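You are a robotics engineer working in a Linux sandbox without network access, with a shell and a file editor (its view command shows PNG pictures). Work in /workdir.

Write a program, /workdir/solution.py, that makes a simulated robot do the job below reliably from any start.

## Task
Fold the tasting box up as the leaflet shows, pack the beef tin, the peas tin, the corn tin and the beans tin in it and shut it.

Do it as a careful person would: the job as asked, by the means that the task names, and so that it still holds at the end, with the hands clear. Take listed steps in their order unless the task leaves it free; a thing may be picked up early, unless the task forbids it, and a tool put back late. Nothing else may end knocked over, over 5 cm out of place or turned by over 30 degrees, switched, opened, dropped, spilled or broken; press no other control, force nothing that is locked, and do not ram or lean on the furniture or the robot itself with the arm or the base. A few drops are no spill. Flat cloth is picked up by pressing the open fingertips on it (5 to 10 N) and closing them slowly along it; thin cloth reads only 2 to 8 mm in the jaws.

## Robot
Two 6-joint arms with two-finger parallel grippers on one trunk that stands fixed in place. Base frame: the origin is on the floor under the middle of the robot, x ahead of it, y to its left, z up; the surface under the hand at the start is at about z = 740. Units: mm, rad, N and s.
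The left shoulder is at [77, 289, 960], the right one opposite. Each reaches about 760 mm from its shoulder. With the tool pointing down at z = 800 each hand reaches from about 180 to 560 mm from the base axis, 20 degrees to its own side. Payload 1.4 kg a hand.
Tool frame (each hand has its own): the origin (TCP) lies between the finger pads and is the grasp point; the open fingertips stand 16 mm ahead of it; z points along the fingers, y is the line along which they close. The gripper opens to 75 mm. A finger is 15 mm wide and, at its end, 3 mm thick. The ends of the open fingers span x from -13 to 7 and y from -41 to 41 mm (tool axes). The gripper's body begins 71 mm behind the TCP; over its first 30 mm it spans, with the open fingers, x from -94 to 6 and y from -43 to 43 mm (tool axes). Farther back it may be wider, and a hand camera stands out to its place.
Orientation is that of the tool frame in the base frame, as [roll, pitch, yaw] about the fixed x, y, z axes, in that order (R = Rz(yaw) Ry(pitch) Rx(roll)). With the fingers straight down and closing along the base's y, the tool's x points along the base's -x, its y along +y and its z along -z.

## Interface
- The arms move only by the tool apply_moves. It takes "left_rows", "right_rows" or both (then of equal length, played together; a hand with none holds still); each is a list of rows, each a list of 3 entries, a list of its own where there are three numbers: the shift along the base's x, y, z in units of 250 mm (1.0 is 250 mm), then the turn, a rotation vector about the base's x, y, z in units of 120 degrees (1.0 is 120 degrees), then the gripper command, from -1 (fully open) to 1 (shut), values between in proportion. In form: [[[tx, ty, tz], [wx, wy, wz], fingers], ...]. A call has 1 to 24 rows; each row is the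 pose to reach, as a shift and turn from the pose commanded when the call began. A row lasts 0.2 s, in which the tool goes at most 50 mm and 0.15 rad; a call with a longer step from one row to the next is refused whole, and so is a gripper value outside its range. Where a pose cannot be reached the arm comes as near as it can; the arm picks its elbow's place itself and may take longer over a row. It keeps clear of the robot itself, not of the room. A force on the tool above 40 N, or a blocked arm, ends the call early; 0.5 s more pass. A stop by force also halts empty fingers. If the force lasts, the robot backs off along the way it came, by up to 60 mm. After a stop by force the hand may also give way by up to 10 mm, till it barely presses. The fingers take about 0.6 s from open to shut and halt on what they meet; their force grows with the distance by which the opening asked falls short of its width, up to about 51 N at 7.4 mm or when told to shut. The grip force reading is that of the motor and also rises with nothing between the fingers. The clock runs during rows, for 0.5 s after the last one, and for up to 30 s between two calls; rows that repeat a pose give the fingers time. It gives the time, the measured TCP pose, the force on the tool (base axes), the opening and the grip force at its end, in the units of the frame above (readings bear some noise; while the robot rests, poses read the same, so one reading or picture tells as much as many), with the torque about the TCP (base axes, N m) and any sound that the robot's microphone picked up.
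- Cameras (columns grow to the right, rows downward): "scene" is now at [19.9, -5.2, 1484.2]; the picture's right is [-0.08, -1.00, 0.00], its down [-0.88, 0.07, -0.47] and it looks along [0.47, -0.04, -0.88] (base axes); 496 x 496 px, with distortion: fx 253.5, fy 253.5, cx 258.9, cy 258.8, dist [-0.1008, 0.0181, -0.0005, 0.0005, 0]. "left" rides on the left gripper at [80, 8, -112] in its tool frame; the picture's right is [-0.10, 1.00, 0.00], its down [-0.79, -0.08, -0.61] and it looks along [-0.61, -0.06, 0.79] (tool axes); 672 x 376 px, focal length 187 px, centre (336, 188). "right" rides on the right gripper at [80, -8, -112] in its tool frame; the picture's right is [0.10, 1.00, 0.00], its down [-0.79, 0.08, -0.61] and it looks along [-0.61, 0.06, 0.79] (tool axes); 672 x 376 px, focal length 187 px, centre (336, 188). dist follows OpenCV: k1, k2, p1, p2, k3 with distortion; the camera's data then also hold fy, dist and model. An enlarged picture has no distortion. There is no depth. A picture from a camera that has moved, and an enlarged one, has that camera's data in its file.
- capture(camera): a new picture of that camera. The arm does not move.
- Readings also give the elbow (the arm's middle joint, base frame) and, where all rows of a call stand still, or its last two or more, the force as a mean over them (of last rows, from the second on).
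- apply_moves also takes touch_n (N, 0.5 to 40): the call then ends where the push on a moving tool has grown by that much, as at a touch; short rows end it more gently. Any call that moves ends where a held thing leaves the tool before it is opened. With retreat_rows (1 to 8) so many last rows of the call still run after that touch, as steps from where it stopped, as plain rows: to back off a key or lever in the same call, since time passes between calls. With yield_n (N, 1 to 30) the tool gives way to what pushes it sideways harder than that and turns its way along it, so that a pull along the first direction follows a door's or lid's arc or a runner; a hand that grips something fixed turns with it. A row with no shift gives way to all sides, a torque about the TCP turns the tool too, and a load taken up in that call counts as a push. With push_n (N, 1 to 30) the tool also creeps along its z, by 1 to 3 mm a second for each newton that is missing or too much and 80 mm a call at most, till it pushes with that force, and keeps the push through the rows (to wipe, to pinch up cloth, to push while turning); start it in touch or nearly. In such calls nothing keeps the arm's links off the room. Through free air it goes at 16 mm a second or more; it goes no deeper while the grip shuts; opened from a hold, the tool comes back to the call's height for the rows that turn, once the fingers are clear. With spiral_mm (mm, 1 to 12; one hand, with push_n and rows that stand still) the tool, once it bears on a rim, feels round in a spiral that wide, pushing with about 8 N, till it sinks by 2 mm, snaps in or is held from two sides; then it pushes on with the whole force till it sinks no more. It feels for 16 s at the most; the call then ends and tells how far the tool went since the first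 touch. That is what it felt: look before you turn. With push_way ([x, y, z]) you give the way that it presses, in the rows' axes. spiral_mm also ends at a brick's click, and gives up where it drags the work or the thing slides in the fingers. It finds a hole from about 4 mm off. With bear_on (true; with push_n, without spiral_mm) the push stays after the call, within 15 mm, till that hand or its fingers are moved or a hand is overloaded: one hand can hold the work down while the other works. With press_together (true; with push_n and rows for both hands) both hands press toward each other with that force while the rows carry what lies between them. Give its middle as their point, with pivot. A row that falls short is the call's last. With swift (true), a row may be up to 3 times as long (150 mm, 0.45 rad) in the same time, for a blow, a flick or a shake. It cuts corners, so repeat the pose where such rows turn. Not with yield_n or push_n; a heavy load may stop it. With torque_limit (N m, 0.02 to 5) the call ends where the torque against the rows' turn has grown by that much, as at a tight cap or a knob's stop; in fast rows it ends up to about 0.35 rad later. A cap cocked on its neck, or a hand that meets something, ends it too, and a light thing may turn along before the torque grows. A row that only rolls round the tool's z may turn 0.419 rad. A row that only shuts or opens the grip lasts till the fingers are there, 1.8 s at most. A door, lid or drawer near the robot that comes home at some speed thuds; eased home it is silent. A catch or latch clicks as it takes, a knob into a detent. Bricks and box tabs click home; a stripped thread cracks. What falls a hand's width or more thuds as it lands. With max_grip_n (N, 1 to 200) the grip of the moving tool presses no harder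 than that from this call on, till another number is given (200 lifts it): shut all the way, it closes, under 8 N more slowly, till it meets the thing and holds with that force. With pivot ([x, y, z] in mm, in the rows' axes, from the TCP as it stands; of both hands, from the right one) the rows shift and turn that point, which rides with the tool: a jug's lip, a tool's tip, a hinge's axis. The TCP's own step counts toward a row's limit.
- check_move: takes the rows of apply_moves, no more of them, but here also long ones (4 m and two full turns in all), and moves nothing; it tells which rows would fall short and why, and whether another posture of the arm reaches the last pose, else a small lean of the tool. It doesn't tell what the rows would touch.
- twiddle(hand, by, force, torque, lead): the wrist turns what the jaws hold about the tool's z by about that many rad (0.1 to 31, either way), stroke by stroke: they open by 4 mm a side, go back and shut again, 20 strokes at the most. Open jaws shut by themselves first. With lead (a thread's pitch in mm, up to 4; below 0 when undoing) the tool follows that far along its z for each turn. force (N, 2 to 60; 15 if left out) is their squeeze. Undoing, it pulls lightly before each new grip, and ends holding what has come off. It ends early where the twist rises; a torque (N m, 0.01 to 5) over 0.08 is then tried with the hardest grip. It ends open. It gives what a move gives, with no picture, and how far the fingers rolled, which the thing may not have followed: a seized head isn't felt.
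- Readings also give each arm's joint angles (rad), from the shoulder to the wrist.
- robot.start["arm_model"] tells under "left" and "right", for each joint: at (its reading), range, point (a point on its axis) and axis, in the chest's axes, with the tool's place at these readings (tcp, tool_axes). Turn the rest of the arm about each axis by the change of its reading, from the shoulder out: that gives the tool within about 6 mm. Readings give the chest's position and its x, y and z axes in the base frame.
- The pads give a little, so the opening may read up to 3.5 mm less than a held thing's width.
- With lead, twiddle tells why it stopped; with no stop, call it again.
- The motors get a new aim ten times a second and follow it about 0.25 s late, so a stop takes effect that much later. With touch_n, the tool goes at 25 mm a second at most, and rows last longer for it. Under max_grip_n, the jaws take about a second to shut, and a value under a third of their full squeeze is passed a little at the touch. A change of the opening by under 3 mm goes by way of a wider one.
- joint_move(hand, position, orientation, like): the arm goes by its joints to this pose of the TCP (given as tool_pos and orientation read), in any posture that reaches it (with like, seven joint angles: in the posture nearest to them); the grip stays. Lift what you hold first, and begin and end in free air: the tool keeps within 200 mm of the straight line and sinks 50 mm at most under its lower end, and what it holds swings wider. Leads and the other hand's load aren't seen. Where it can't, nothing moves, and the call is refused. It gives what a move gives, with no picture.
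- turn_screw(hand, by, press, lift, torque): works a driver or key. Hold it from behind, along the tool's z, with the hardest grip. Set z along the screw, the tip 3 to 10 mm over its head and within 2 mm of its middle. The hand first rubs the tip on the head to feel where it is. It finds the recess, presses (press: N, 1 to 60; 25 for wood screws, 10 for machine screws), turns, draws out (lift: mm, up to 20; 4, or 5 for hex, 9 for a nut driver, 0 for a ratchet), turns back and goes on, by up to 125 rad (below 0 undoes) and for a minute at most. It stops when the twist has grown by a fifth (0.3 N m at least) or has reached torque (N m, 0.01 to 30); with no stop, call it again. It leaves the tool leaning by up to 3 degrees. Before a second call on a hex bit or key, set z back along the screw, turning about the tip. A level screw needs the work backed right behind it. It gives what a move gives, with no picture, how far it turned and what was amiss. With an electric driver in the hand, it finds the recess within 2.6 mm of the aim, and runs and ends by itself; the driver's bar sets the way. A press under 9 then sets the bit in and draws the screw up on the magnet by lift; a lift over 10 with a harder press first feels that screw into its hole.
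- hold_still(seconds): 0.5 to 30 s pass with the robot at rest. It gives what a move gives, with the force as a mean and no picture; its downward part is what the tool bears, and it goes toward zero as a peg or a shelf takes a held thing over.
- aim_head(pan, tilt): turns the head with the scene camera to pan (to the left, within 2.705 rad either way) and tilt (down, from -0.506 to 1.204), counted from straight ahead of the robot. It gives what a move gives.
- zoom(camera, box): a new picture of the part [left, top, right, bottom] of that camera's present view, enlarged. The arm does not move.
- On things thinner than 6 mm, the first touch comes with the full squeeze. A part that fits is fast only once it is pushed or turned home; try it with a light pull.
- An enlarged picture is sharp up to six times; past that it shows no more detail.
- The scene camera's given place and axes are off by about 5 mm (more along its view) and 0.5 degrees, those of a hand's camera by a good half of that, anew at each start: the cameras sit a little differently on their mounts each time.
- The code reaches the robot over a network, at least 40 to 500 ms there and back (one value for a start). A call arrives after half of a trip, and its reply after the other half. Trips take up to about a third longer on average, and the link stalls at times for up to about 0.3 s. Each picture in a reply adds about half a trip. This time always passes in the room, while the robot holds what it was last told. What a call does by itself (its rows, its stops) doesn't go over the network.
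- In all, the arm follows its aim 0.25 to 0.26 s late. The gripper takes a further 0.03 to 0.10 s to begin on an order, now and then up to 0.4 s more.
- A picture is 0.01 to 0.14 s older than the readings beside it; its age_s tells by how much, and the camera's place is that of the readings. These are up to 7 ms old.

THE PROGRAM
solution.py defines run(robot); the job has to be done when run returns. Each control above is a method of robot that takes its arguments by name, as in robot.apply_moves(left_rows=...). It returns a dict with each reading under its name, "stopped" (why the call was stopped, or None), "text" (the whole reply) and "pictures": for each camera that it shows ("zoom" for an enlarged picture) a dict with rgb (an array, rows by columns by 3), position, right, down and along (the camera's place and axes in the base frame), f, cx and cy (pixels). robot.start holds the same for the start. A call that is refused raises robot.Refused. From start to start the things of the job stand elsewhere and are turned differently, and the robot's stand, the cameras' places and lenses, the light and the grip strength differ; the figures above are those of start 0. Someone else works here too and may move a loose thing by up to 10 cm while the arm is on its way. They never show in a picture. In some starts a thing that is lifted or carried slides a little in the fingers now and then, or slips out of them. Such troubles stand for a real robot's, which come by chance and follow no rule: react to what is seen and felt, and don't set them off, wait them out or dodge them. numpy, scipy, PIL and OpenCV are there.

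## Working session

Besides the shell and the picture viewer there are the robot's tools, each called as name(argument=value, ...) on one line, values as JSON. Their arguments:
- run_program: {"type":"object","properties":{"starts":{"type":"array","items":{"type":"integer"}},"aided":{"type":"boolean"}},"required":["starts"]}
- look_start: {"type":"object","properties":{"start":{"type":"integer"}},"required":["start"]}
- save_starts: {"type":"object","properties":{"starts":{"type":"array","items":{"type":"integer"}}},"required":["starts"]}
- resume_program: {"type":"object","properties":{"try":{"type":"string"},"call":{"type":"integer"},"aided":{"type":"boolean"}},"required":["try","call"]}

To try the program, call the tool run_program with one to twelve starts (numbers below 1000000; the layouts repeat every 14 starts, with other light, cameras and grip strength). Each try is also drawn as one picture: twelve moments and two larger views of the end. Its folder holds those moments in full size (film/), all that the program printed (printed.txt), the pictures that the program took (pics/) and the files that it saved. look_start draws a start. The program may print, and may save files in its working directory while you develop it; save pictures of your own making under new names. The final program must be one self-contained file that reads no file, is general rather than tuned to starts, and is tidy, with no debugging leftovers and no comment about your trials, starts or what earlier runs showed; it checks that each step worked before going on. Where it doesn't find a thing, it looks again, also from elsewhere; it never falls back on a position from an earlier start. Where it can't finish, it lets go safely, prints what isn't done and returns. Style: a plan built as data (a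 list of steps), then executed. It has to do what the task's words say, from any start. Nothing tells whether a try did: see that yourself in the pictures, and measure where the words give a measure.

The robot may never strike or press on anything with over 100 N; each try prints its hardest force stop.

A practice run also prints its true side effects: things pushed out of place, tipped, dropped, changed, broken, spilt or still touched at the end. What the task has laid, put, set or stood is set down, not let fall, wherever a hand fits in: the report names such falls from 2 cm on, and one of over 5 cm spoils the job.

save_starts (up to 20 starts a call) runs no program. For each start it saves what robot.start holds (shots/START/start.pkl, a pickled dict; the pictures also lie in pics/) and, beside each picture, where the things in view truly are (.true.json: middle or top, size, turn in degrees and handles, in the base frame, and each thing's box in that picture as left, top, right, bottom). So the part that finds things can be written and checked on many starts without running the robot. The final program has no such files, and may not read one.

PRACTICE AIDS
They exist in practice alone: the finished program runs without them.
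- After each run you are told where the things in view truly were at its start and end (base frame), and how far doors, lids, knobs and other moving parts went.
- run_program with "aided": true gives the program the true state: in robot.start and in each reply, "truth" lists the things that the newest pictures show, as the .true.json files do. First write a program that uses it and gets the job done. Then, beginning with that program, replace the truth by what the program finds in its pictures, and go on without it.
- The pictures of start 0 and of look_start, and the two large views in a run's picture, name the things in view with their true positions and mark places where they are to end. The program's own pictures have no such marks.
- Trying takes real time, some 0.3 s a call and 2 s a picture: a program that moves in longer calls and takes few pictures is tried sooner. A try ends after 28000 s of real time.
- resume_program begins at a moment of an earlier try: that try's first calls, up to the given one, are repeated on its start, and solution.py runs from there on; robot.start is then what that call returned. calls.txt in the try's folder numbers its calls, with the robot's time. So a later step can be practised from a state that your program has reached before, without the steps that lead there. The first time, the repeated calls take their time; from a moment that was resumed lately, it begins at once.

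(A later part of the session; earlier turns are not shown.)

```bash
cd /workdir && ls && cat lib2.py
```

```text
__pycache__
an1.py
an2.py
an3.py
an4.py
an5.py
an6.py
an7.py
an8.py
cal10.py
cal_016_start10.pkl
cal_016_start5.pkl
chk.py
e1.py
e10.py
e11.py
e12.py
e13.py
e14.py
e15.py
e16.py
e17.py
e18.py
e19.py
e2.py
e20.py
e21.py
e22.py
e3.py
e4.py
e5.py
e6.py
e7.py
e8.py
e9.py
geo.py
kin.py
last.sh
lib.py
lib2.py
mk.sh
mkcal.py
model.py
mont.py
outl.py
pics
plot.py
rect.py
runs
shots
solution.py
st.py
st2.py
st3.py
st4.py
st5.py
start0
t1.py
t2.py
t3.py
t4.py
t5.py
top.py
import numpy as np, cv2, time, pickle
from PIL import Image
from scipy.spatial.transform import Rotation as Ro
np.set_printoptions(precision=1, suppress=True, linewidth=200)
LOG=open("log.txt","w")
def log(*a): print(*a,file=LOG,flush=True)
HANDS=("left","right")
def unit(v): v=np.array(v,float); return v/np.linalg.norm(v)
def frame(z,x):
    z=unit(z); x=np.array(x,float); x=unit(x-z*(x@z)); return np.array([x,np.cross(z,x),z]).T
def rot(axis,deg): return Ro.from_rotvec(unit(axis)*np.radians(deg)).as_matrix()
def rv(R): return Ro.from_matrix(R).as_rotvec()
def proj(p,X):
    d=np.asarray(X,float)-p['position']; z=d@p['along']; x=(d@p['right'])/z; y=(d@p['down'])/z
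    if 'dist' in p:
        k1,k2,p1,p2,k3=p['dist']; r=x*x+y*y; s=1+k1*r+k2*r*r+k3*r**3
        x,y=x*s+2*p1*x*y+p2*(r+2*x*x), y*s+p1*(r+2*y*y)+2*p2*x*y
    return np.stack([p['cx']+p['f']*x, p['cy']+p.get('fy',p['f'])*y],-1)
JOINTS=[0,1,3,4,5,6]
def spin(a,t):
    K=np.array([[0,-a[2],a[1]],[a[2],0,-a[0]],[-a[1],a[0],0]]); return np.eye(3)+np.sin(t)*K+(1-np.cos(t))*K@K
class Arm:
    def __init__(s,m,chest=(0,0,960.)):
        s.at=np.array(m["at"])[JOINTS]; s.range=np.array(m["range"])[JOINTS]
        s.pt=np.array(m["point"])[JOINTS]+chest; s.ax=np.array([unit(a) for a in np.array(m["axis"])[JOINTS]])
        s.tcp=np.array(m["tcp"])+chest; s.R=Ro.from_matrix(np.array(m["tool_axes"]).T).as_matrix()
    def chain(s,q):
        R=np.eye(3); t=np.zeros(3); P=[]; A=[]
        for i in range(6):
            P.append(R@s.pt[i]+t); A.append(R@s.ax[i]); D=spin(A[-1],q[i]-s.at[i]); t=P[-1]+D@(t-P[-1]); R=D@R
        return R@s.tcp+t,R@s.R,np.array(P),np.array(A)
    def fk(s,q): return s.chain(q)[:2]
    def jac(s,q,at=None):
        p,R,P,A=s.chain(q); return np.vstack([np.cross(A,(p if at is None else at)-P).T,A.T])
    def ik(s,p,R,q=None,n=40,margin=0.0):
        q=np.array([0.4,0.8,1.4,0.9,1.57,0.4] if q is None else q,float); w=np.array([1,1,1,200,200,200.])
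        for _ in range(n):
            p0,R0,P,A=s.chain(q); e=np.r_[p-p0,rv(R@R0.T)]*w
            if np.linalg.norm(e)<0.02: break
            J=np.vstack([np.cross(A,p0-P).T,A.T])*w[:,None]
            d=np.linalg.solve(J.T@J+30*np.eye(6),J.T@e); d*=min(1,0.4/np.abs(d).max())
            q=np.clip(q+d,s.range[:,0]+margin,s.range[:,1]-margin)
        return q,np.linalg.norm(e)

SIDE={"left":-1,"right":1}; OTHER={"left":"right","right":"left"}
def way(h,tip,z,x,op=0,f=None):
    """box-frame way point given for the right hand, mirrored for the left; f: direction in which the finger lies whose inner face is at tip"""
    m=np.array([SIDE[h],1,1.]); R=frame(m*z,m*x); p=m*tip
    if f is not None: p=p-R[:,1]*np.sign(R[:,1]@(m*f))*op/2
    return p,R,op
class Bot:
    def __init__(s,robot):
        s.robot=robot; s.r=robot.start; s.scene=None
        s.arm={h:Arm(CAL['model'][h]) for h in HANDS}; s.off={h:np.array(CAL[h]) for h in HANDS}
        s.truth={}; s.note(s.r); s.n=0; s.O=np.zeros(3); s.B=np.eye(3); s.rec=[]
        s.cmd={}; s.aim={}; s.op={h:min(75,s.r[h+"_opening"]) for h in HANDS}
        for h in HANDS: s.sync(h)
    def sync(s,h): s.cmd[h]=s.read(h); s.aim[h]=s.true(h)
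    def note(s,r):
        if "time" in r and "left_tool_pos" in r: s.r=r
        for t in r.get("truth",[]) or []: s.truth[t["name"].replace("tasting box ","")]=t
        s.seen=[t["name"].replace("tasting box ","") for t in r.get("truth",[]) or []]
        return r
    def boxframe(s):
        b=s.truth["tasting box"]; s.O=np.array([b["centre"][0],b["centre"][1],740.]); s.B=rot([0,0,1],b["yaw"])
    def W(s,*a): return s.O+s.B@np.array(a,float).ravel()
    def loc(s,p): return s.B.T@(p-s.O)
    def q(s,h): return np.array(s.r[h+"_joint angles"])[JOINTS]
    def read(s,h): return np.array(s.r[h+"_tool_pos"],float), Ro.from_euler('xyz',s.r[h+"_orientation"]).as_matrix()
    def true(s,h):
        """true tip and axes, base frame"""
        p,R=s.read(h); q=s.q(h); p0,R0=s.arm[h].fk(q); p1,R1=s.arm[h].fk(q+s.off[h]); R=R1@R0.T@R
        return p+p1-p0+16*R[:,2],R
    def toread(s,h,tip,R,q):
        p=tip-16*R[:,2]; q,err=s.arm[h].ik(p,R,q); p0,R0=s.arm[h].fk(q); p1,R1=s.arm[h].fk(q-s.off[h])
        return p+p1-p0,R1@R0.T@R,q,err
    def angles(s):
        ab=lambda n:''.join(w[0] for w in n.split()).upper() if n not in("lid",) else "LID"
        b=s.truth.get("tasting box")
        return " ".join("%s=%.0f"%(ab(n),t["now"]) for n,t in sorted(s.truth.items()) if "now" in t and n in s.seen and abs(t["now"])>0.6 and (not s.only or ab(n) in s.only))+(" box%s y%.0f t%s"%(s.loc(np.array(b["centre"])).round().astype(int),b["yaw"],b["tilt"]) if b else "")
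    only=None; verbose=False; strict=True
    def show(s,tag,hands=()):
        o="[%d] %s:"%(s.n,tag); I=lambda a:str(np.round(a).astype(int).tolist()).replace(" ","")
        for h in ([hands] if isinstance(hands,str) else hands):
            p,R=s.true(h); o+=" %s p%s e%s F%s o%.0f"%(h[0],I(s.loc(p)),I(s.B.T@(p-s.aim[h][0])),I(s.B.T@np.array(s.r[h+"_force"])),s.r[h+"_opening"])+(" ROT%.0f"%a if (a:=np.degrees(np.linalg.norm(rv(R@s.aim[h][1].T))))>5 else "")
        log(o,"|",s.angles(),("STOP "+str(s.r["stopped"])[8:70]) if s.r.get("stopped") else "", s.r.get("sound","") )
    def call(s,name,**kw):
        s.n+=1
        return s.note(getattr(s.robot,name)(**kw))
    def solve(s,h,w):
        return min((s.arm[h].ik(w[0]-16*w[1][:,2],w[1],[.6,.7,1.6,.6,1.57,q6],n=50) for q6 in(-1.2,1.2)),key=lambda t:t[1])[0]
    def path(s,h,a,c):
        w=rv(c[1]@a[1].T)
        if np.linalg.norm(w)<1: return (lambda t:Ro.from_rotvec(w*t).as_matrix()@a[1]),np.linalg.norm(w)
        q0,q1=s.solve(h,a),s.solve(h,c); Rs=[s.arm[h].fk(q0+(q1-q0)*t)[1] for t in np.linspace(0,1,13)]; Rs[0]=a[1]; Rs[-1]=c[1]
        from scipy.spatial.transform import Slerp
        f=Slerp(np.linspace(0,1,13),Ro.from_matrix(Rs))
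        return (lambda t:f(min(t,1)).as_matrix()),12*max(np.linalg.norm(rv(B@A.T)) for A,B in zip(Rs,Rs[1:]))
    def go(s,h=None,w=None,step=40,turn=0.13,rest=0,base=False,ways=None,**kw):
        ways=ways or {h:w}
        ways={h:[(t[0],t[1],t[2]) if base else (s.W(t[0]),s.B@t[1],t[2]) for t in (w if isinstance(w,list) else [w])] for h,w in ways.items()}
        n=max(len(w) for w in ways.values()); cur={h:(*s.aim[h],s.op[h]) for h in ways}; rows={h:[] for h in ways}
        for i in range(n):
            nxt={h:w[min(i,len(w)-1)] for h,w in ways.items()}
            paths={h:s.path(h,cur[h],nxt[h]) for h in ways}
            m=max(max(np.linalg.norm(nxt[h][0]-cur[h][0])/step,paths[h][1]/turn) for h in ways)
            m=max(1,int(np.ceil(m-1e-6)))
            for h in ways:
                (p0,R0,g0),(p1,R1,g1)=cur[h],nxt[h]
                for k in range(1,m+1): rows[h].append((p0+(p1-p0)*k/m,paths[h][0](k/m),g0+(g1-g0)*k/m))
            cur=nxt
        rd={}
        for h in ways:
            rows[h]+=[rows[h][-1]]*rest; q=s.q(h); rd[h]=[]; worst=0
            for p,R,g in rows[h]:
                p1,R1,q,err=s.toread(h,p,R,q); rd[h].append((p1,R1,g)); worst=max(worst,err)
                if np.minimum(q-s.arm[h].range[:,0],s.arm[h].range[:,1]-q).min()<.05: worst=max(worst,2.5)
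            if worst>2: log("   ik",h,"%.0f"%worst,q)
            assert worst<60
        a=0; total=len(rd[h])
        while a<total:
            args={h+"_rows":[[((p-s.cmd[h][0])/250).tolist(),(rv(R@s.cmd[h][1].T)/np.radians(120)).tolist(),float(np.clip(1-g/37.5,-1,1))] for p,R,g in rd[h][a:a+24]] for h in ways}
            r=s.call("apply_moves",**args,**kw)
            for h in ways:
                s.cmd[h]=rd[h][a:a+24][-1][:2]; s.aim[h]=rows[h][a:a+24][-1][:2]; s.op[h]=rows[h][a:a+24][-1][2]
            if s.verbose or max(np.linalg.norm(s.true(h)[0]-s.aim[h][0]) for h in ways)>75: s.show("LOST",list(ways)); raise SystemExit
            if r["stopped"]:
                for h in ways: s.sync(h)
                if "held thing left" in r["stopped"]:
                    log("   left:",r["stopped"][:300]); k=a+int(r["stopped"].split("row ")[1].split()[0])-1
                    return s.go(ways={h:rows[h][k:] for h in ways},step=step*1.3,turn=turn,base=True,**kw)
                s.show("stopped",list(ways))
                if s.strict: s.snap("stop",half=90); raise SystemExit
                return r
            a+=24
        return r
    def check(s,h,ws,base=True):
        rows=[]; q=s.q(h)
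        for p,R,g in ws:
            if not base: p,R=s.W(p),s.B@R
            p,R,q,err=s.toread(h,p,R,q); rows.append([((p-s.cmd[h][0])/250).tolist(),(rv(R@s.cmd[h][1].T)/np.radians(120)).tolist(),float(np.clip(1-g/37.5,-1,1))])
        return s.call("check_move",**{h+"_rows":rows})
    def here(s,h,d=(0,0,0),op=None): return s.loc(s.aim[h][0])+np.array(d)*[SIDE[h],1,1],s.B.T@s.aim[h][1],s.op[h] if op is None else op
    def resync(s,h):
        p,R=s.cmd[h]
        try: s.call("joint_move",hand=h,position=p.tolist(),orientation=Ro.from_matrix(R).as_euler('xyz').tolist())
        except s.robot.Refused as e: log("   resync refused",str(e)[:80]); a=s.aim[h]; s.sync(h); s.go(h,(*a,s.op[h]),base=True,rest=1)
    def hold(s,h,u,v,z=(-.5,0,-1),x=(0,-1,0),n=20,op=0):
        s.go(h,[way(h,(u,v,90),z,x,op),way(h,(u,v,6),z,x,op)],rest=1)
        s.go(h,s.here(h),rest=2,push_n=n,push_way=[0,0,-1],bear_on=True); s.sync(h)
    def unhold(s,h):
        s.go(h,s.here(h,(0,0,100))); s.resync(h)
    def look(s):
        s.scene=s.call("capture",camera="scene")["pictures"]["scene"]; s.boxframe()
    def snap(s,name,at=(0,0,0),half=50,cam="scene"):
        if cam=="scene":
            if s.scene is None: s.look()
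            u,v=proj(s.scene,s.W(at)); r=s.call("zoom",camera="scene",box=[int(u-half),int(v-half),int(u+half),int(v+half)]); p=r["pictures"]["zoom"]
        else: p=s.call("capture",camera=cam)["pictures"][cam]
        Image.fromarray((255*(p["rgb"]/255.)**0.7).astype(np.uint8)).save("s%03d_%s.png"%(s.n,name)); return p
    def park(s,hands=HANDS):
        s.go(ways={h:(np.array([330,-SIDE[h]*230,900.]),frame([0,SIDE[h]*.3,-1],[-1,0,0]),s.op[h]) for h in hands},base=True)
```

```bash
cd /workdir && cat st2.py st3.py st4.py st5.py
```

```text
tn=lambda a:np.tan(np.radians(a)); sn=lambda a:np.sin(np.radians(a)); cs=lambda a:np.cos(np.radians(a))
def D(a): return np.array([-sn(a),cs(a),0])   # 0=+v, 90=-u
def back(w,d): return (w[0]-d*w[1][:,2],w[1],w[2])
def Z(tu,tv=0): return (-tn(tu),tn(tv),-1)
def err(b,h): return (b.B.T@(b.true(h)[0]-b.aim[h][0]))*[SIDE[h],1,1]
def tip(b,h): return b.loc(b.true(h)[0])*[SIDE[h],1,1]
def side_up(b,h):
    g=OTHER[h]; name=h+" side"; b.hold(g,30,-15,z=Z(22)); b.boxframe(); depth=64
    T=lambda r,w:way(h,(133.5+r,0,w),Z(21),(0,-1,0),75,(1,0,0))
    b.go(h,[T(12,90),T(10,10)])
    for k in range(6):
        b.go(h,[T(9,8),T(9,-2)],step=8)
        b.go(h,T(-depth,-2),step=6,push_n=4,push_way=[0,0,-1])
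        for w in (8,15,21,27,33):
            b.go(h,T(-depth,w+2),step=3); b.show("lift %d"%w,h)
            if err(b,h)[0]<18: break
        if b.truth[name]["now"]>25: break
        b.go(h,T(10,35)); b.resync(h); b.show("off")
    else: raise SystemExit
    b.go(h,[T(-20,44),T(0,50),T(6,80)]); b.resync(h); b.show("off")
    C=lambda u,w,t=37:way(h,(u,0,w),Z(t),(0,-1,0))
    b.go(h,C(160,80),rest=2); b.go(h,C(150,14)); b.boxframe()
    b.go(h,[C(115,16),C(100,27),C(80,35),C(58,30,25),C(50,22,20)],step=15,rest=1)
    for k in range(9):
        p=tip(b,h); a=np.degrees(np.arctan2(p[2]-1.5,p[0]-86.5))
        if a>153: break
        b.go(h,C(49-k*.6,19-2*k,20),step=4)
    b.show("press %.0f"%a,h)
    b.go(h,[C(60,36),C(80,50),C(120,80)]); b.show("off")
    b.unhold(g); b.park(); b.look()
def ears_in(b,h):
    g=OTHER[h]; b.hold(g,25,-15,z=Z(22)); b.boxframe()
    def E(sv,phi,r=42,w=22): return np.array([87-r*sn(phi),sv*(70.7+r*cs(phi)),w])
    F=lambda phi,tu,r=42:way(h,E(-1,phi,r),Z(tu,np.interp(phi,[10,70],[0,22])),D(305))
    b.go(h,[back(F(-50,30,46),90),F(-50,30,46)]); b.show("f0",h)
    b.go(h,[F(f,t) for f,t in((-20,30),(10,30),(40,26))],step=15); b.show("f40",h)
    b.go(h,[F(f,t) for f,t in((65,22),(90,18),(115,12),(132,8))],step=15,rest=1); b.show("f",h)
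    b.go(h,[F(f,15) for f in(105,75,45)]); b.go(h,b.here(h,(35,0,80))); b.show("off")
    K=lambda phi,tu,op=65,r=42:way(h,E(1,phi,r),Z(tu),D(175),op,(-1,0,0))
    b.go(h,[back(K(-55,28,20,44),90),K(-55,28,20,44)]); b.show("b0",h)
    b.go(h,[K(-20,28,20),K(10,26,30),K(40,18,50)],step=15); b.show("b40",h)
    N=lambda v,op:way(h,(88.5,v,20),Z(0),D(180),op,(1,0,0))
    b.go(h,[K(65,8),K(90,0,60),K(115,0,50),N(42,30)],step=15); b.show("b130",h)
    b.go(h,[N(38,18),N(36,7)],step=15,rest=3); b.show("b",h)
    b.go(h,b.here(h,op=50),rest=2); b.show("open",h); b.go(h,b.here(h,(0,0,70))); b.show("off")
    b.unhold(g); b.park(); b.look()
def front_lift(b):
    h="right"; g="left"; b.hold(g,35,-15,z=Z(22)); b.boxframe(); depth=44; b.only=["FW","WT","IW"]
    T=lambda r,w,t=18:way(h,(15,-171.5-r,w),Z(0,t),(1,0,0),75,(0,-1,0))
    b.go(h,[T(10,90),T(9,10)])
    for k in range(6):
        b.go(h,[T(8,8),T(8,-2)],step=8)
        b.go(h,T(-depth,-2),step=6,push_n=4,push_way=[0,0,-1])
        for w in (8,14,20,26,32,38,44,50):
            b.go(h,T(-depth-1.5*(97.5-np.sqrt(97.5**2-w*w)),w),step=3)
            if err(b,h)[1]>-12: break
        b.show("lift %d"%w,h); ok=err(b,h)[1]<-12
        b.go(h,[T(-10,50),T(4,45)]); b.resync(h); b.show("off",h); b.boxframe()
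        if ok: break
    P=lambda th,r,lean,op=75,t=18:way(h,(15,-74-r*cs(th),1.5+r*sn(th)),Z(lean,t),(1,0,0),op,(0,-1,0))
    b.only=["FW","WT","IW","LS","RS","LFE","RFE"]
    b.go(h,[T(8,8),T(8,-2)],step=8); b.go(h,T(-20,-2),step=6,push_n=4,push_way=[0,0,-1]); b.show("in",h)
    for th,r,lean,op in ((12,77,0,75),(25,77,0,75),(40,77,5,65),(55,77,10,55),(70,77,15,45),(85,76,20,35),(100,74,25,30),(112,72,25,30)):
        b.go(h,P(th,r,lean,op),step=8); b.show("th%d"%th,h)
    assert b.truth["front wall"]["now"]>60
    b.go(h,[P(90,76,25,30),P(65,76,25,40),P(45,80,25,50),P(40,115,25,60),P(55,150,25,60)]); b.show("off",h)
def roll(b):
    h="right"; b.boxframe(); b.only=["FW","WT","IW","LS","RS","LFE","RFE"]
    I=lambda v,w,t,op=0,lean=25:way(h,(20,v,w),Z(lean,t),(1,0,0),op,(0,1,0))
    A=lambda th,r:I(-74-r*cs(th),1.5+r*sn(th),15)
    b.go(h,[I(-155,120,15),A(38,90),A(45,76)]); b.show("at",h)
    for th in (70,90,105): b.go(h,[A(th-10,76),A(th,76)],step=10); b.show("th%d"%th,h)
    for ph in (60,80,100,115,130,145,160,175):
        v=-69+34*sn(ph); w=48+34*cs(ph)
        r=b.go(h,I(v,w,15 if ph<110 else 8,v+(80 if ph<110 else 76)),step=8,rest=1); b.show("ph%d"%ph,h)
        if r["stopped"]: break
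        if ph==100: b.snap("a",cam="left"); b.snap("b",cam="right")
    b.snap("c",cam="left"); b.snap("d",cam="right")
def settle(b,h,w,n=2,tol=1.5,**kw):
    """go to w and correct what the readings say is left"""
    b.go(h,w,rest=1,**kw); p=np.array(w[0],float)
    for k in range(n):
        e=(b.true(h)[0] if kw.get("base") else b.loc(b.true(h)[0]))-w[0]
        if np.abs(e).max()<tol: break
        p=p-e*.8; b.go(h,(p,w[1],w[2]),rest=1,**kw)
    return p-w[0]
def shift(w,d,op=None): return (w[0]+d,w[1],w[2] if op is None else op)
def pull(b,x,y):
    h="right"; b.boxframe(); G=lambda w,op:way(h,(0,-71,w),Z(0,5),(1,0,0),op)
    b.go(h,[G(90,40),G(25,40)],rest=1); b.go(h,G(25,0),rest=4)
    b.O=np.array([x,y,740.]); b.B=rot([0,0,1],-90); b.go(h,G(25,0),step=15,rest=2); b.go(h,G(25,35),rest=3); b.go(h,G(100,35)); b.park(); b.look()
def pack(b,h,name,u,v):
    t=b.truth[name]; c=np.array([*t["centre"][:2],740.]); best=None
    for a in (0,180):
        x=rot([0,0,1],t["yaw"]+a)@[1,0,0]; w=(c+[0,0,10],frame([0,0,-1],x),75); q=b.solve(h,w)
        if best is None or abs(q[5])<best[0]: 
            if b.arm[h].ik(w[0]-16*w[1][:,2],w[1],q)[1]<1: best=abs(q[5]),w
    w=best[1]; b.go(h,shift(w,[0,0,90]),base=True); d=settle(b,h,shift(w,[0,0,25]),base=True)
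    b.go(h,shift(w,d),base=True,step=10,rest=1); f0=b.r[h+"_force"][2]; b.go(h,shift(w,d,0),base=True,rest=4); b.show("grasp",h)
    b.go(h,shift(w,d+[0,0,70],0),base=True,rest=3); log("  dF",b.r[h+"_force"][2]-f0)
    P=lambda w_,op=0:way(h,(u,v,w_),Z(0),(1,0,0),op)
    b.go(h,P(80)); d=settle(b,h,P(66)); b.go(h,shift(P(12),d),step=12,rest=1); b.show("set",h)
    b.go(h,shift(P(12,58),d),rest=3); b.go(h,shift(P(90,58),d)); b.park([h]); b.look(); log("  ",name,b.loc(np.array(b.truth[name]["centre"])),b.truth[name]["yaw"])
def wing_up(b,h,v=190,tv=12,deep=-2):
    g=OTHER[h]; name=h+" lid wing"; b.hold(g,25,v,z=Z(22,tv+3)); b.boxframe(); depth=64; b.only=[h[0].upper()+"LW","LID","BW"]
    T=lambda r,w:way(h,(120+r,v,w),Z(21,tv),(0,-1,0),75,(1,0,0))
    b.go(h,[T(12,90),T(10,10)])
    for k in range(6):
        b.go(h,[T(9,8),T(9,-2)],step=8)
        b.go(h,T(-depth,-2),step=6,push_n=4,push_way=[0,0,-1])
        for w in (7,12,17,22,27):
            b.go(h,T(-depth,w+2),step=3)
            if err(b,h)[0]<18: break
        b.show("lift %d"%w,h)
        if b.truth[name]["now"]>25: break
        b.go(h,T(10,35)); b.resync(h); b.show("off")
    else: raise SystemExit
    b.go(h,[T(-20,36),T(0,42),T(6,70)]); b.resync(h); b.show("off")
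    C=lambda u,w,t=37:way(h,(u,v,w),Z(t,tv),(0,-1,0))
    b.go(h,C(146,70),rest=2); b.go(h,C(136,11)); b.boxframe()
    b.go(h,[C(106,12),C(94,22),C(77,28),C(59,24,25),C(52,15,20)],step=15,rest=1); b.show("over",h)
    for w in (8,2,-4): b.go(h,C(52,w,20),step=4); b.show("press",h)
    b.go(h,[C(55,18,20),C(60,30),C(78,42),C(110,70)]); b.show("off")
    b.unhold(g); b.park(); b.look()
def drag(b,h,a,c,top=760):
    sh=np.array([77,-SIDE[h]*289.]); 
    def pose(p,z,az):
        d=np.array(p)-sh; r=np.linalg.norm(d); d=np.r_[d/r,0]; t=np.interp(r,[130,230,410,600],[-25,0,0,35])
        return np.r_[p,z],frame(d*tn(t)-[0,0,1],rot([0,0,1],az*SIDE[h])@-d),0
    for az in (0,45,90,-45,-90):
        ws=[pose(a,top+60,az),pose(a,top,az),pose(c,top,az)]; r=b.check(h,ws); log(az,r["text"][:110])
        if h+" hand would fall short" not in r: break
    b.go(h,[ws[0],pose(a,top+8,az)],base=True,rest=1)
    b.go(h,pose(a,top+8,az),base=True,rest=2,push_n=5,push_way=[0,0,-1]); b.show("on",h)
    b.go(h,pose(c,top+8,az),base=True,step=10,rest=2,push_n=5,push_way=[0,0,-1]); b.show("dragged",h)
    b.go(h,pose(c,top+90,az),base=True); b.resync(h); b.park([h]); b.look()
def flap_over(b,h,name,hinge,L,v,tv,goal,holdv):
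    g=OTHER[h]; b.hold(g,28,holdv,z=Z(22,tv)); b.boxframe(); depth=64; op=38
    T=lambda u,w,op=op:way(h,(u,v,w),Z(21,tv),(0,-1,0),op,(1,0,0)); e=hinge+L
    b.go(h,[T(e+12,90),T(e+10,10)])
    for k in range(6):
        b.go(h,[T(e+9,8),T(e+9,-2)],step=8)
        b.go(h,T(e-depth,-2),step=6,push_n=4,push_way=[0,0,-1])
        for w in np.linspace(.2,.72,5)*L:
            b.go(h,T(e-depth,w+1),step=3)
            if err(b,h)[0]<18: break
        b.show("lift %d"%w,h)
        if err(b,h)[0]>=18: break
        b.go(h,T(e+10,35)); b.resync(h); b.show("off")
    else: raise SystemExit
    r=.68*L
    for a in (90,120,145): b.go(h,T(hinge+r*cs(a)-20*sn(a),1.5+r*sn(a)+4*cs(a),op-(a-90)/3),step=8); b.show("a%d"%a,h)
    for k in range(12):
        p,R=b.true(h); p=b.loc(p-R[:,1]*np.sign(R[2,1])*b.r[h+"_opening"]/2)*[SIDE[h],1,1]; a=np.degrees(np.arctan2(p[2]-1.5,p[0]-hinge))%360
        if a>goal: break
        b.go(h,T(hinge-r-5,1.5+r*sn(145)-6-2.5*k,20),step=4)
    b.show("press %.0f"%a,h)
    b.go(h,[T(hinge+(r+3)*cs(a),(r+3)*sn(a),20) for a in(140,115,90,70)]+[T(hinge+25,80,20)]); b.show("off")
    b.unhold(g); b.park(); b.look()
def lidpt(bw,la,s,d=0):
    th=bw+la; return 74+47*cs(bw)+s*cs(th)-d*sn(th), 1.5+47*sn(bw)+s*sn(th)+d*cs(th)
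def tilted(t,lean=0): return np.array([-sn(lean),cs(lean)*sn(t),-cs(lean)*cs(t)])
def lid_up(b):
    h="right"; g="left"; b.only=["BW","LID","RLW","LLW","LF","RBE","LBE"]
    b.go(g,[way(g,(38,-27,90),Z(25),(0,-1,0)),way(g,(38,-27,28),Z(25),(0,-1,0))],rest=1); b.go(g,b.here(g),rest=2,push_n=18,push_way=[0,0,-1],bear_on=True); b.sync(g); b.boxframe()
    G=lambda bw,t,op,d=17:way(h,(82,*lidpt(bw,0,94,d)),tilted(t),(0,-1,0),op)
    b.go(h,[back(G(0,20,30),70)]); d=settle(b,h,back(G(0,20,30),30)); b.go(h,shift(G(0,20,30),d),rest=1); b.go(h,shift(G(0,20,0),d),rest=4); b.show("wing",h)
    for bw,t in((30,25),(60,35),(80,42),(98,45)): b.go(h,[G(bw-10,t,0),G(bw,t,0)],step=15); b.show("bw%d"%bw,h)
    b.go(h,[G(80,42,0),G(65,35,0)],step=15); b.go(h,G(65,35,30),rest=3); b.go(h,back(G(65,35,30),70)); b.show("off",h); b.unhold(g); b.park(); b.look(); b.show("rest")
def tuck(b,th=48):
    h="right"; b.only=["BW","LID","RLW","LLW","LF","RBE","LBE"]
    P=lambda bw,s,t,op,d=0,f=(0,1,0):way(h,(30,*lidpt(bw,0,s,d)),tilted(t),(1,0,0),op,f)
    b.go(h,[back(P(th,178,22,75,-22),70),P(th,178,22,75,-22)],rest=1); b.show("at",h)
    b.go(h,[P(th,168,22,75,-8),P(60,162,20,65),P(75,155,18,50),P(90,150,16,36)],step=15); b.show("up",h)
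    b.go(h,P(90,138,16,36),rest=1); b.go(h,P(90,138,16,0),rest=4); b.show("grasp",h)
    for bw,t in((80,40),(68,62),(55,78)): b.go(h,P(bw,137,t,0),step=12); b.show("t%d"%t,h)
    b.go(h,P(55,137,78,40,f=None),rest=3); b.show("open",h); b.go(h,back(b.here(h),60)); b.go(h,b.here(h,(40,0,40))); b.park(); b.look(); b.show("rest")
LO=["BW","LID","RLW","LLW","LF","RBE","LBE"]
def hold_tin(b,g="left"):
    w=lambda z:way(g,(38,-22,z),Z(25,10),(1,0,0))
    b.go(g,[w(90),w(38)],rest=1); b.go(g,b.here(g),rest=2,push_n=18,push_way=[0,0,-1],bear_on=True); b.sync(g); b.boxframe()
def raise_lid(b):
    h="right"; b.only=LO; b.boxframe()
    G=lambda bw,t,op,s=94,d=17:way(h,(81,*lidpt(bw,0,s,d)),tilted(t),(0,-1,0),op)
    b.go(h,[back(G(0,20,30),70)]); d=settle(b,h,G(0,20,30)); b.go(h,shift(G(0,20,0),d),rest=5,max_grip_n=12); b.show("wing",h)
    for bw,t in((25,35),(50,48),(70,56),(82,60),(92,62)):
        w=G(bw,t,0,92); b.go(h,[shift(G(bw-10,t-3,0,92),d),shift(w,d)],step=15,rest=1); b.show("bw%d"%bw,h); 
    b.go(h,[shift(G(bw,t,0,92),d) for bw,t in((75,55),(55,45))],step=15); b.go(h,b.here(h,op=30),rest=3,max_grip_n=200); b.go(h,back(b.here(h),70)); b.show("off",h)
def fold_tuck(b):
    h="right"; b.only=LO; b.boxframe(); th=b.truth["back wall"]["now"]+b.truth["lid"]["now"]*.75
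    K=lambda bw,s,t,op,d=0:way(h,(30,*lidpt(bw,0,s,d)),tilted(t,20),(1,0,0),op,(0,1,0))
    def P(bw,t,tf,op,r=12,lean=20):
        v,w=lidpt(bw,0,134); return way(h,(30,v+r*cs(bw+tf),w+r*sn(bw+tf)),tilted(t,lean),(1,0,0),op)
    b.go(h,[back(K(th,182,22,75,-22),70),K(th,182,22,75,-22)],rest=1); b.show("at",h)
    b.go(h,[K(th,170,22,75,-10),K(55,162,20,70),K(70,155,14,55),K(84,148,6,36)],step=15,rest=1); b.show("up",h)
    d=settle(b,h,P(84,2,0,24)); b.go(h,shift(P(84,2,0,0),d),rest=4); b.show("tuck",h)
    for bw,t in((75,20),(62,38),(50,50),(42,57)):
        b.go(h,shift(P(bw,t,90+t-bw,0),d),step=12,rest=1); b.show("t%d"%t,h)
    b.snap("twist",(0,120,80),half=60)
    for bw,t in((55,35),(70,25)): b.go(h,shift(P(bw,t,90+t-bw,0),d),step=12,rest=1)
    b.show("back",h)
def lower_lid(b):
    h="right"; g="left"; b.only=LO; b.boxframe()
    C=lambda la,t,op,s=101,d=-1.5,bw=90:way(h,(10,*lidpt(bw,la,s,d)),tilted(t,20),(1,0,0),op,(0,1,0))
    v,w=lidpt(70,0,150)
    b.go(h,way(h,(30,v,w),tilted(20,20),(1,0,0),75,(0,1,0)),step=10,rest=2); b.show("open",h)
    b.go(h,[C(0,12,75,118,-12,70),C(0,12,75,112,-9,88)],step=12,rest=1); b.show("hook",h)
    b.go(h,C(15,13,75,110,-4),step=12,rest=1); b.show("la15",h)
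    b.go(g,[b.here(g,(10,0,40)),b.here(g,(70,0,70))]); b.resync(g); b.park([g]); b.look(); b.show("alone",h)
    for la,t in((30,15),(42,18),(55,21),(68,24)):
        b.go(h,C(la,t,75,112-la/6),step=12,rest=1); b.call("capture",camera="scene"); b.show("la%d"%la,h)
    b.snap("low",(0,20,60),half=50)
def check2(b,ways):
    kw={}
    for h,ws in ways.items():
        rows=[]; q=b.q(h)
        for p,R,g in ws:
            p,R,q,err=b.toread(h,b.W(p),b.B@R,q); rows.append([((p-b.cmd[h][0])/250).tolist(),(rv(R@b.cmd[h][1].T)/np.radians(120)).tolist(),float(np.clip(1-g/37.5,-1,1))])
        kw[h+"_rows"]=rows
    return b.call("check_move",**kw)["text"][:150]
def lower_lid(b,u=35,lean=28):
    h="right"; g="left"; b.only=LO; b.boxframe(); th=b.truth["back wall"]["now"]+b.truth["lid"]["now"]*.75
    C=lambda la,t,op,s=101,d=-1.5,bw=90,u=u:way(h,(u,*lidpt(bw,la,s,d)),tilted(t,lean),(1,0,0),op,(0,1,0))
    w=C(0,18,75,150,-22,th); b.go(h,[back(w,70),w],rest=1); b.show("at",h)
    b.go(h,[C(0,18,75,132,-14,45),C(0,15,75,122,-12,60),C(0,12,75,116,-10,75),C(0,10,75,112,-8,90)],step=12,rest=1); b.show("hook",h)
    b.go(h,C(12,10,75,110,-4),step=12,rest=1); b.show("la12",h)
    b.go(g,[b.here(g,(10,0,40)),b.here(g,(70,0,70))]); b.resync(g); b.park([g]); b.call("capture",camera="scene"); b.show("alone",h)
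    for la,t in((30,14),(42,18),(55,21),(66,24)):
        b.go(h,C(la,t,75,112-la/6,u=u-la/3),step=12,rest=1); b.call("capture",camera="scene"); b.show("la%d"%la,h)
    b.snap("low",(0,20,60),half=50)
def press_on(b,g,w,n=18,up=50):
    b.go(g,[shift(w,[0,0,up]),w],rest=1); b.go(g,b.here(g),rest=2,push_n=n,push_way=[0,0,-1],bear_on=True); b.sync(g)
def Q(th,ph,t=20,op=40,r=22,u=10,off=3,h="right",lean=22):
    bw=min(th,90); v,w=lidpt(bw,th-bw,136); a=th+ph
    return way(h,(u,v+r*cs(a)+off*sn(a),w+r*sn(a)-off*cs(a)),tilted(t,lean),(1,0,0),op,(0,-1,0))
def lower_lid(b):
    h="right"; g="left"; b.only=LO; S=lambda tag,hs=h:(b.call("capture",camera="scene"),b.show(tag,hs))
    th=b.truth["back wall"]["now"]+b.truth["lid"]["now"]*.75; ph=b.truth["lid flap"]["now"]
    w=Q(th,ph,22,0,8,off=38); b.go(h,back(w,70)); d=settle(b,h,w); S("at")
    b.go(h,shift(Q(th+4,ph,21,0,14,off=12),d*[1,0,1]),step=10,rest=1); S("near")
    for th in (50,65,80,95,110,125,140,152):
        b.go(h,shift(Q(th,ph+10,20,min(40,max(0,th-65)),20),d*[1,0,1]),step=10,rest=1); S("th%d"%th)
    assert b.truth["lid"]["now"]>45
    w=lambda z,v=92:way(g,(0,v,z),tilted(5,20),(1,0,0))
    b.go(g,[shift(w(110),[-150,0,0]),shift(w(40),[-40,0,0]),w(12)],rest=1); S("behind",HANDS)
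def tuck_in(b):
    h="right"; g="left"; b.only=LO; S=lambda tag,hs=h:(b.call("capture",camera="scene"),b.show(tag,hs))
    w=lambda z,v=90:way(g,(0,v,z),tilted(5,20),(1,0,0))
    b.look(); d=settle(b,g,w(10,88)); press_on(b,g,shift(w(10,88),d),15,0); S("stop",g)
    b.go(h,Q(159,66,r=20),step=5,rest=1); S("th159"); b.snap("low",(0,0,60),half=40)
    for dv in range(6,60,6):
        b.go(h,shift(Q(159,66,r=20),[0,dv,-min(dv,24)/4]),step=5,rest=1); S("dv%d"%dv)
        if b.truth["lid flap"]["now"]>97: break
    for dw in (6,12,18,24):
        b.go(h,shift(Q(159,66,r=20),[0,dv,-6-dw]),step=5,rest=1); S("down%d"%dw)
    b.snap("in",(0,0,60),half=40)
def servo(b,h,w,d,n=8,tol=1.5,lim=8,gain=(.8,1.6,.8),tag=""):
    for k in range(n):
        b.go(h,shift(w,d),step=5,rest=1); e=w[0]-b.loc(b.true(h)[0]); b.call("capture",camera="scene"); b.show(tag,h)
        if np.abs(e[1:]).max()<tol: break
        s=np.clip(e*gain,-lim,lim); s[2]+=.35*s[1]; d=d+s
    return d
```

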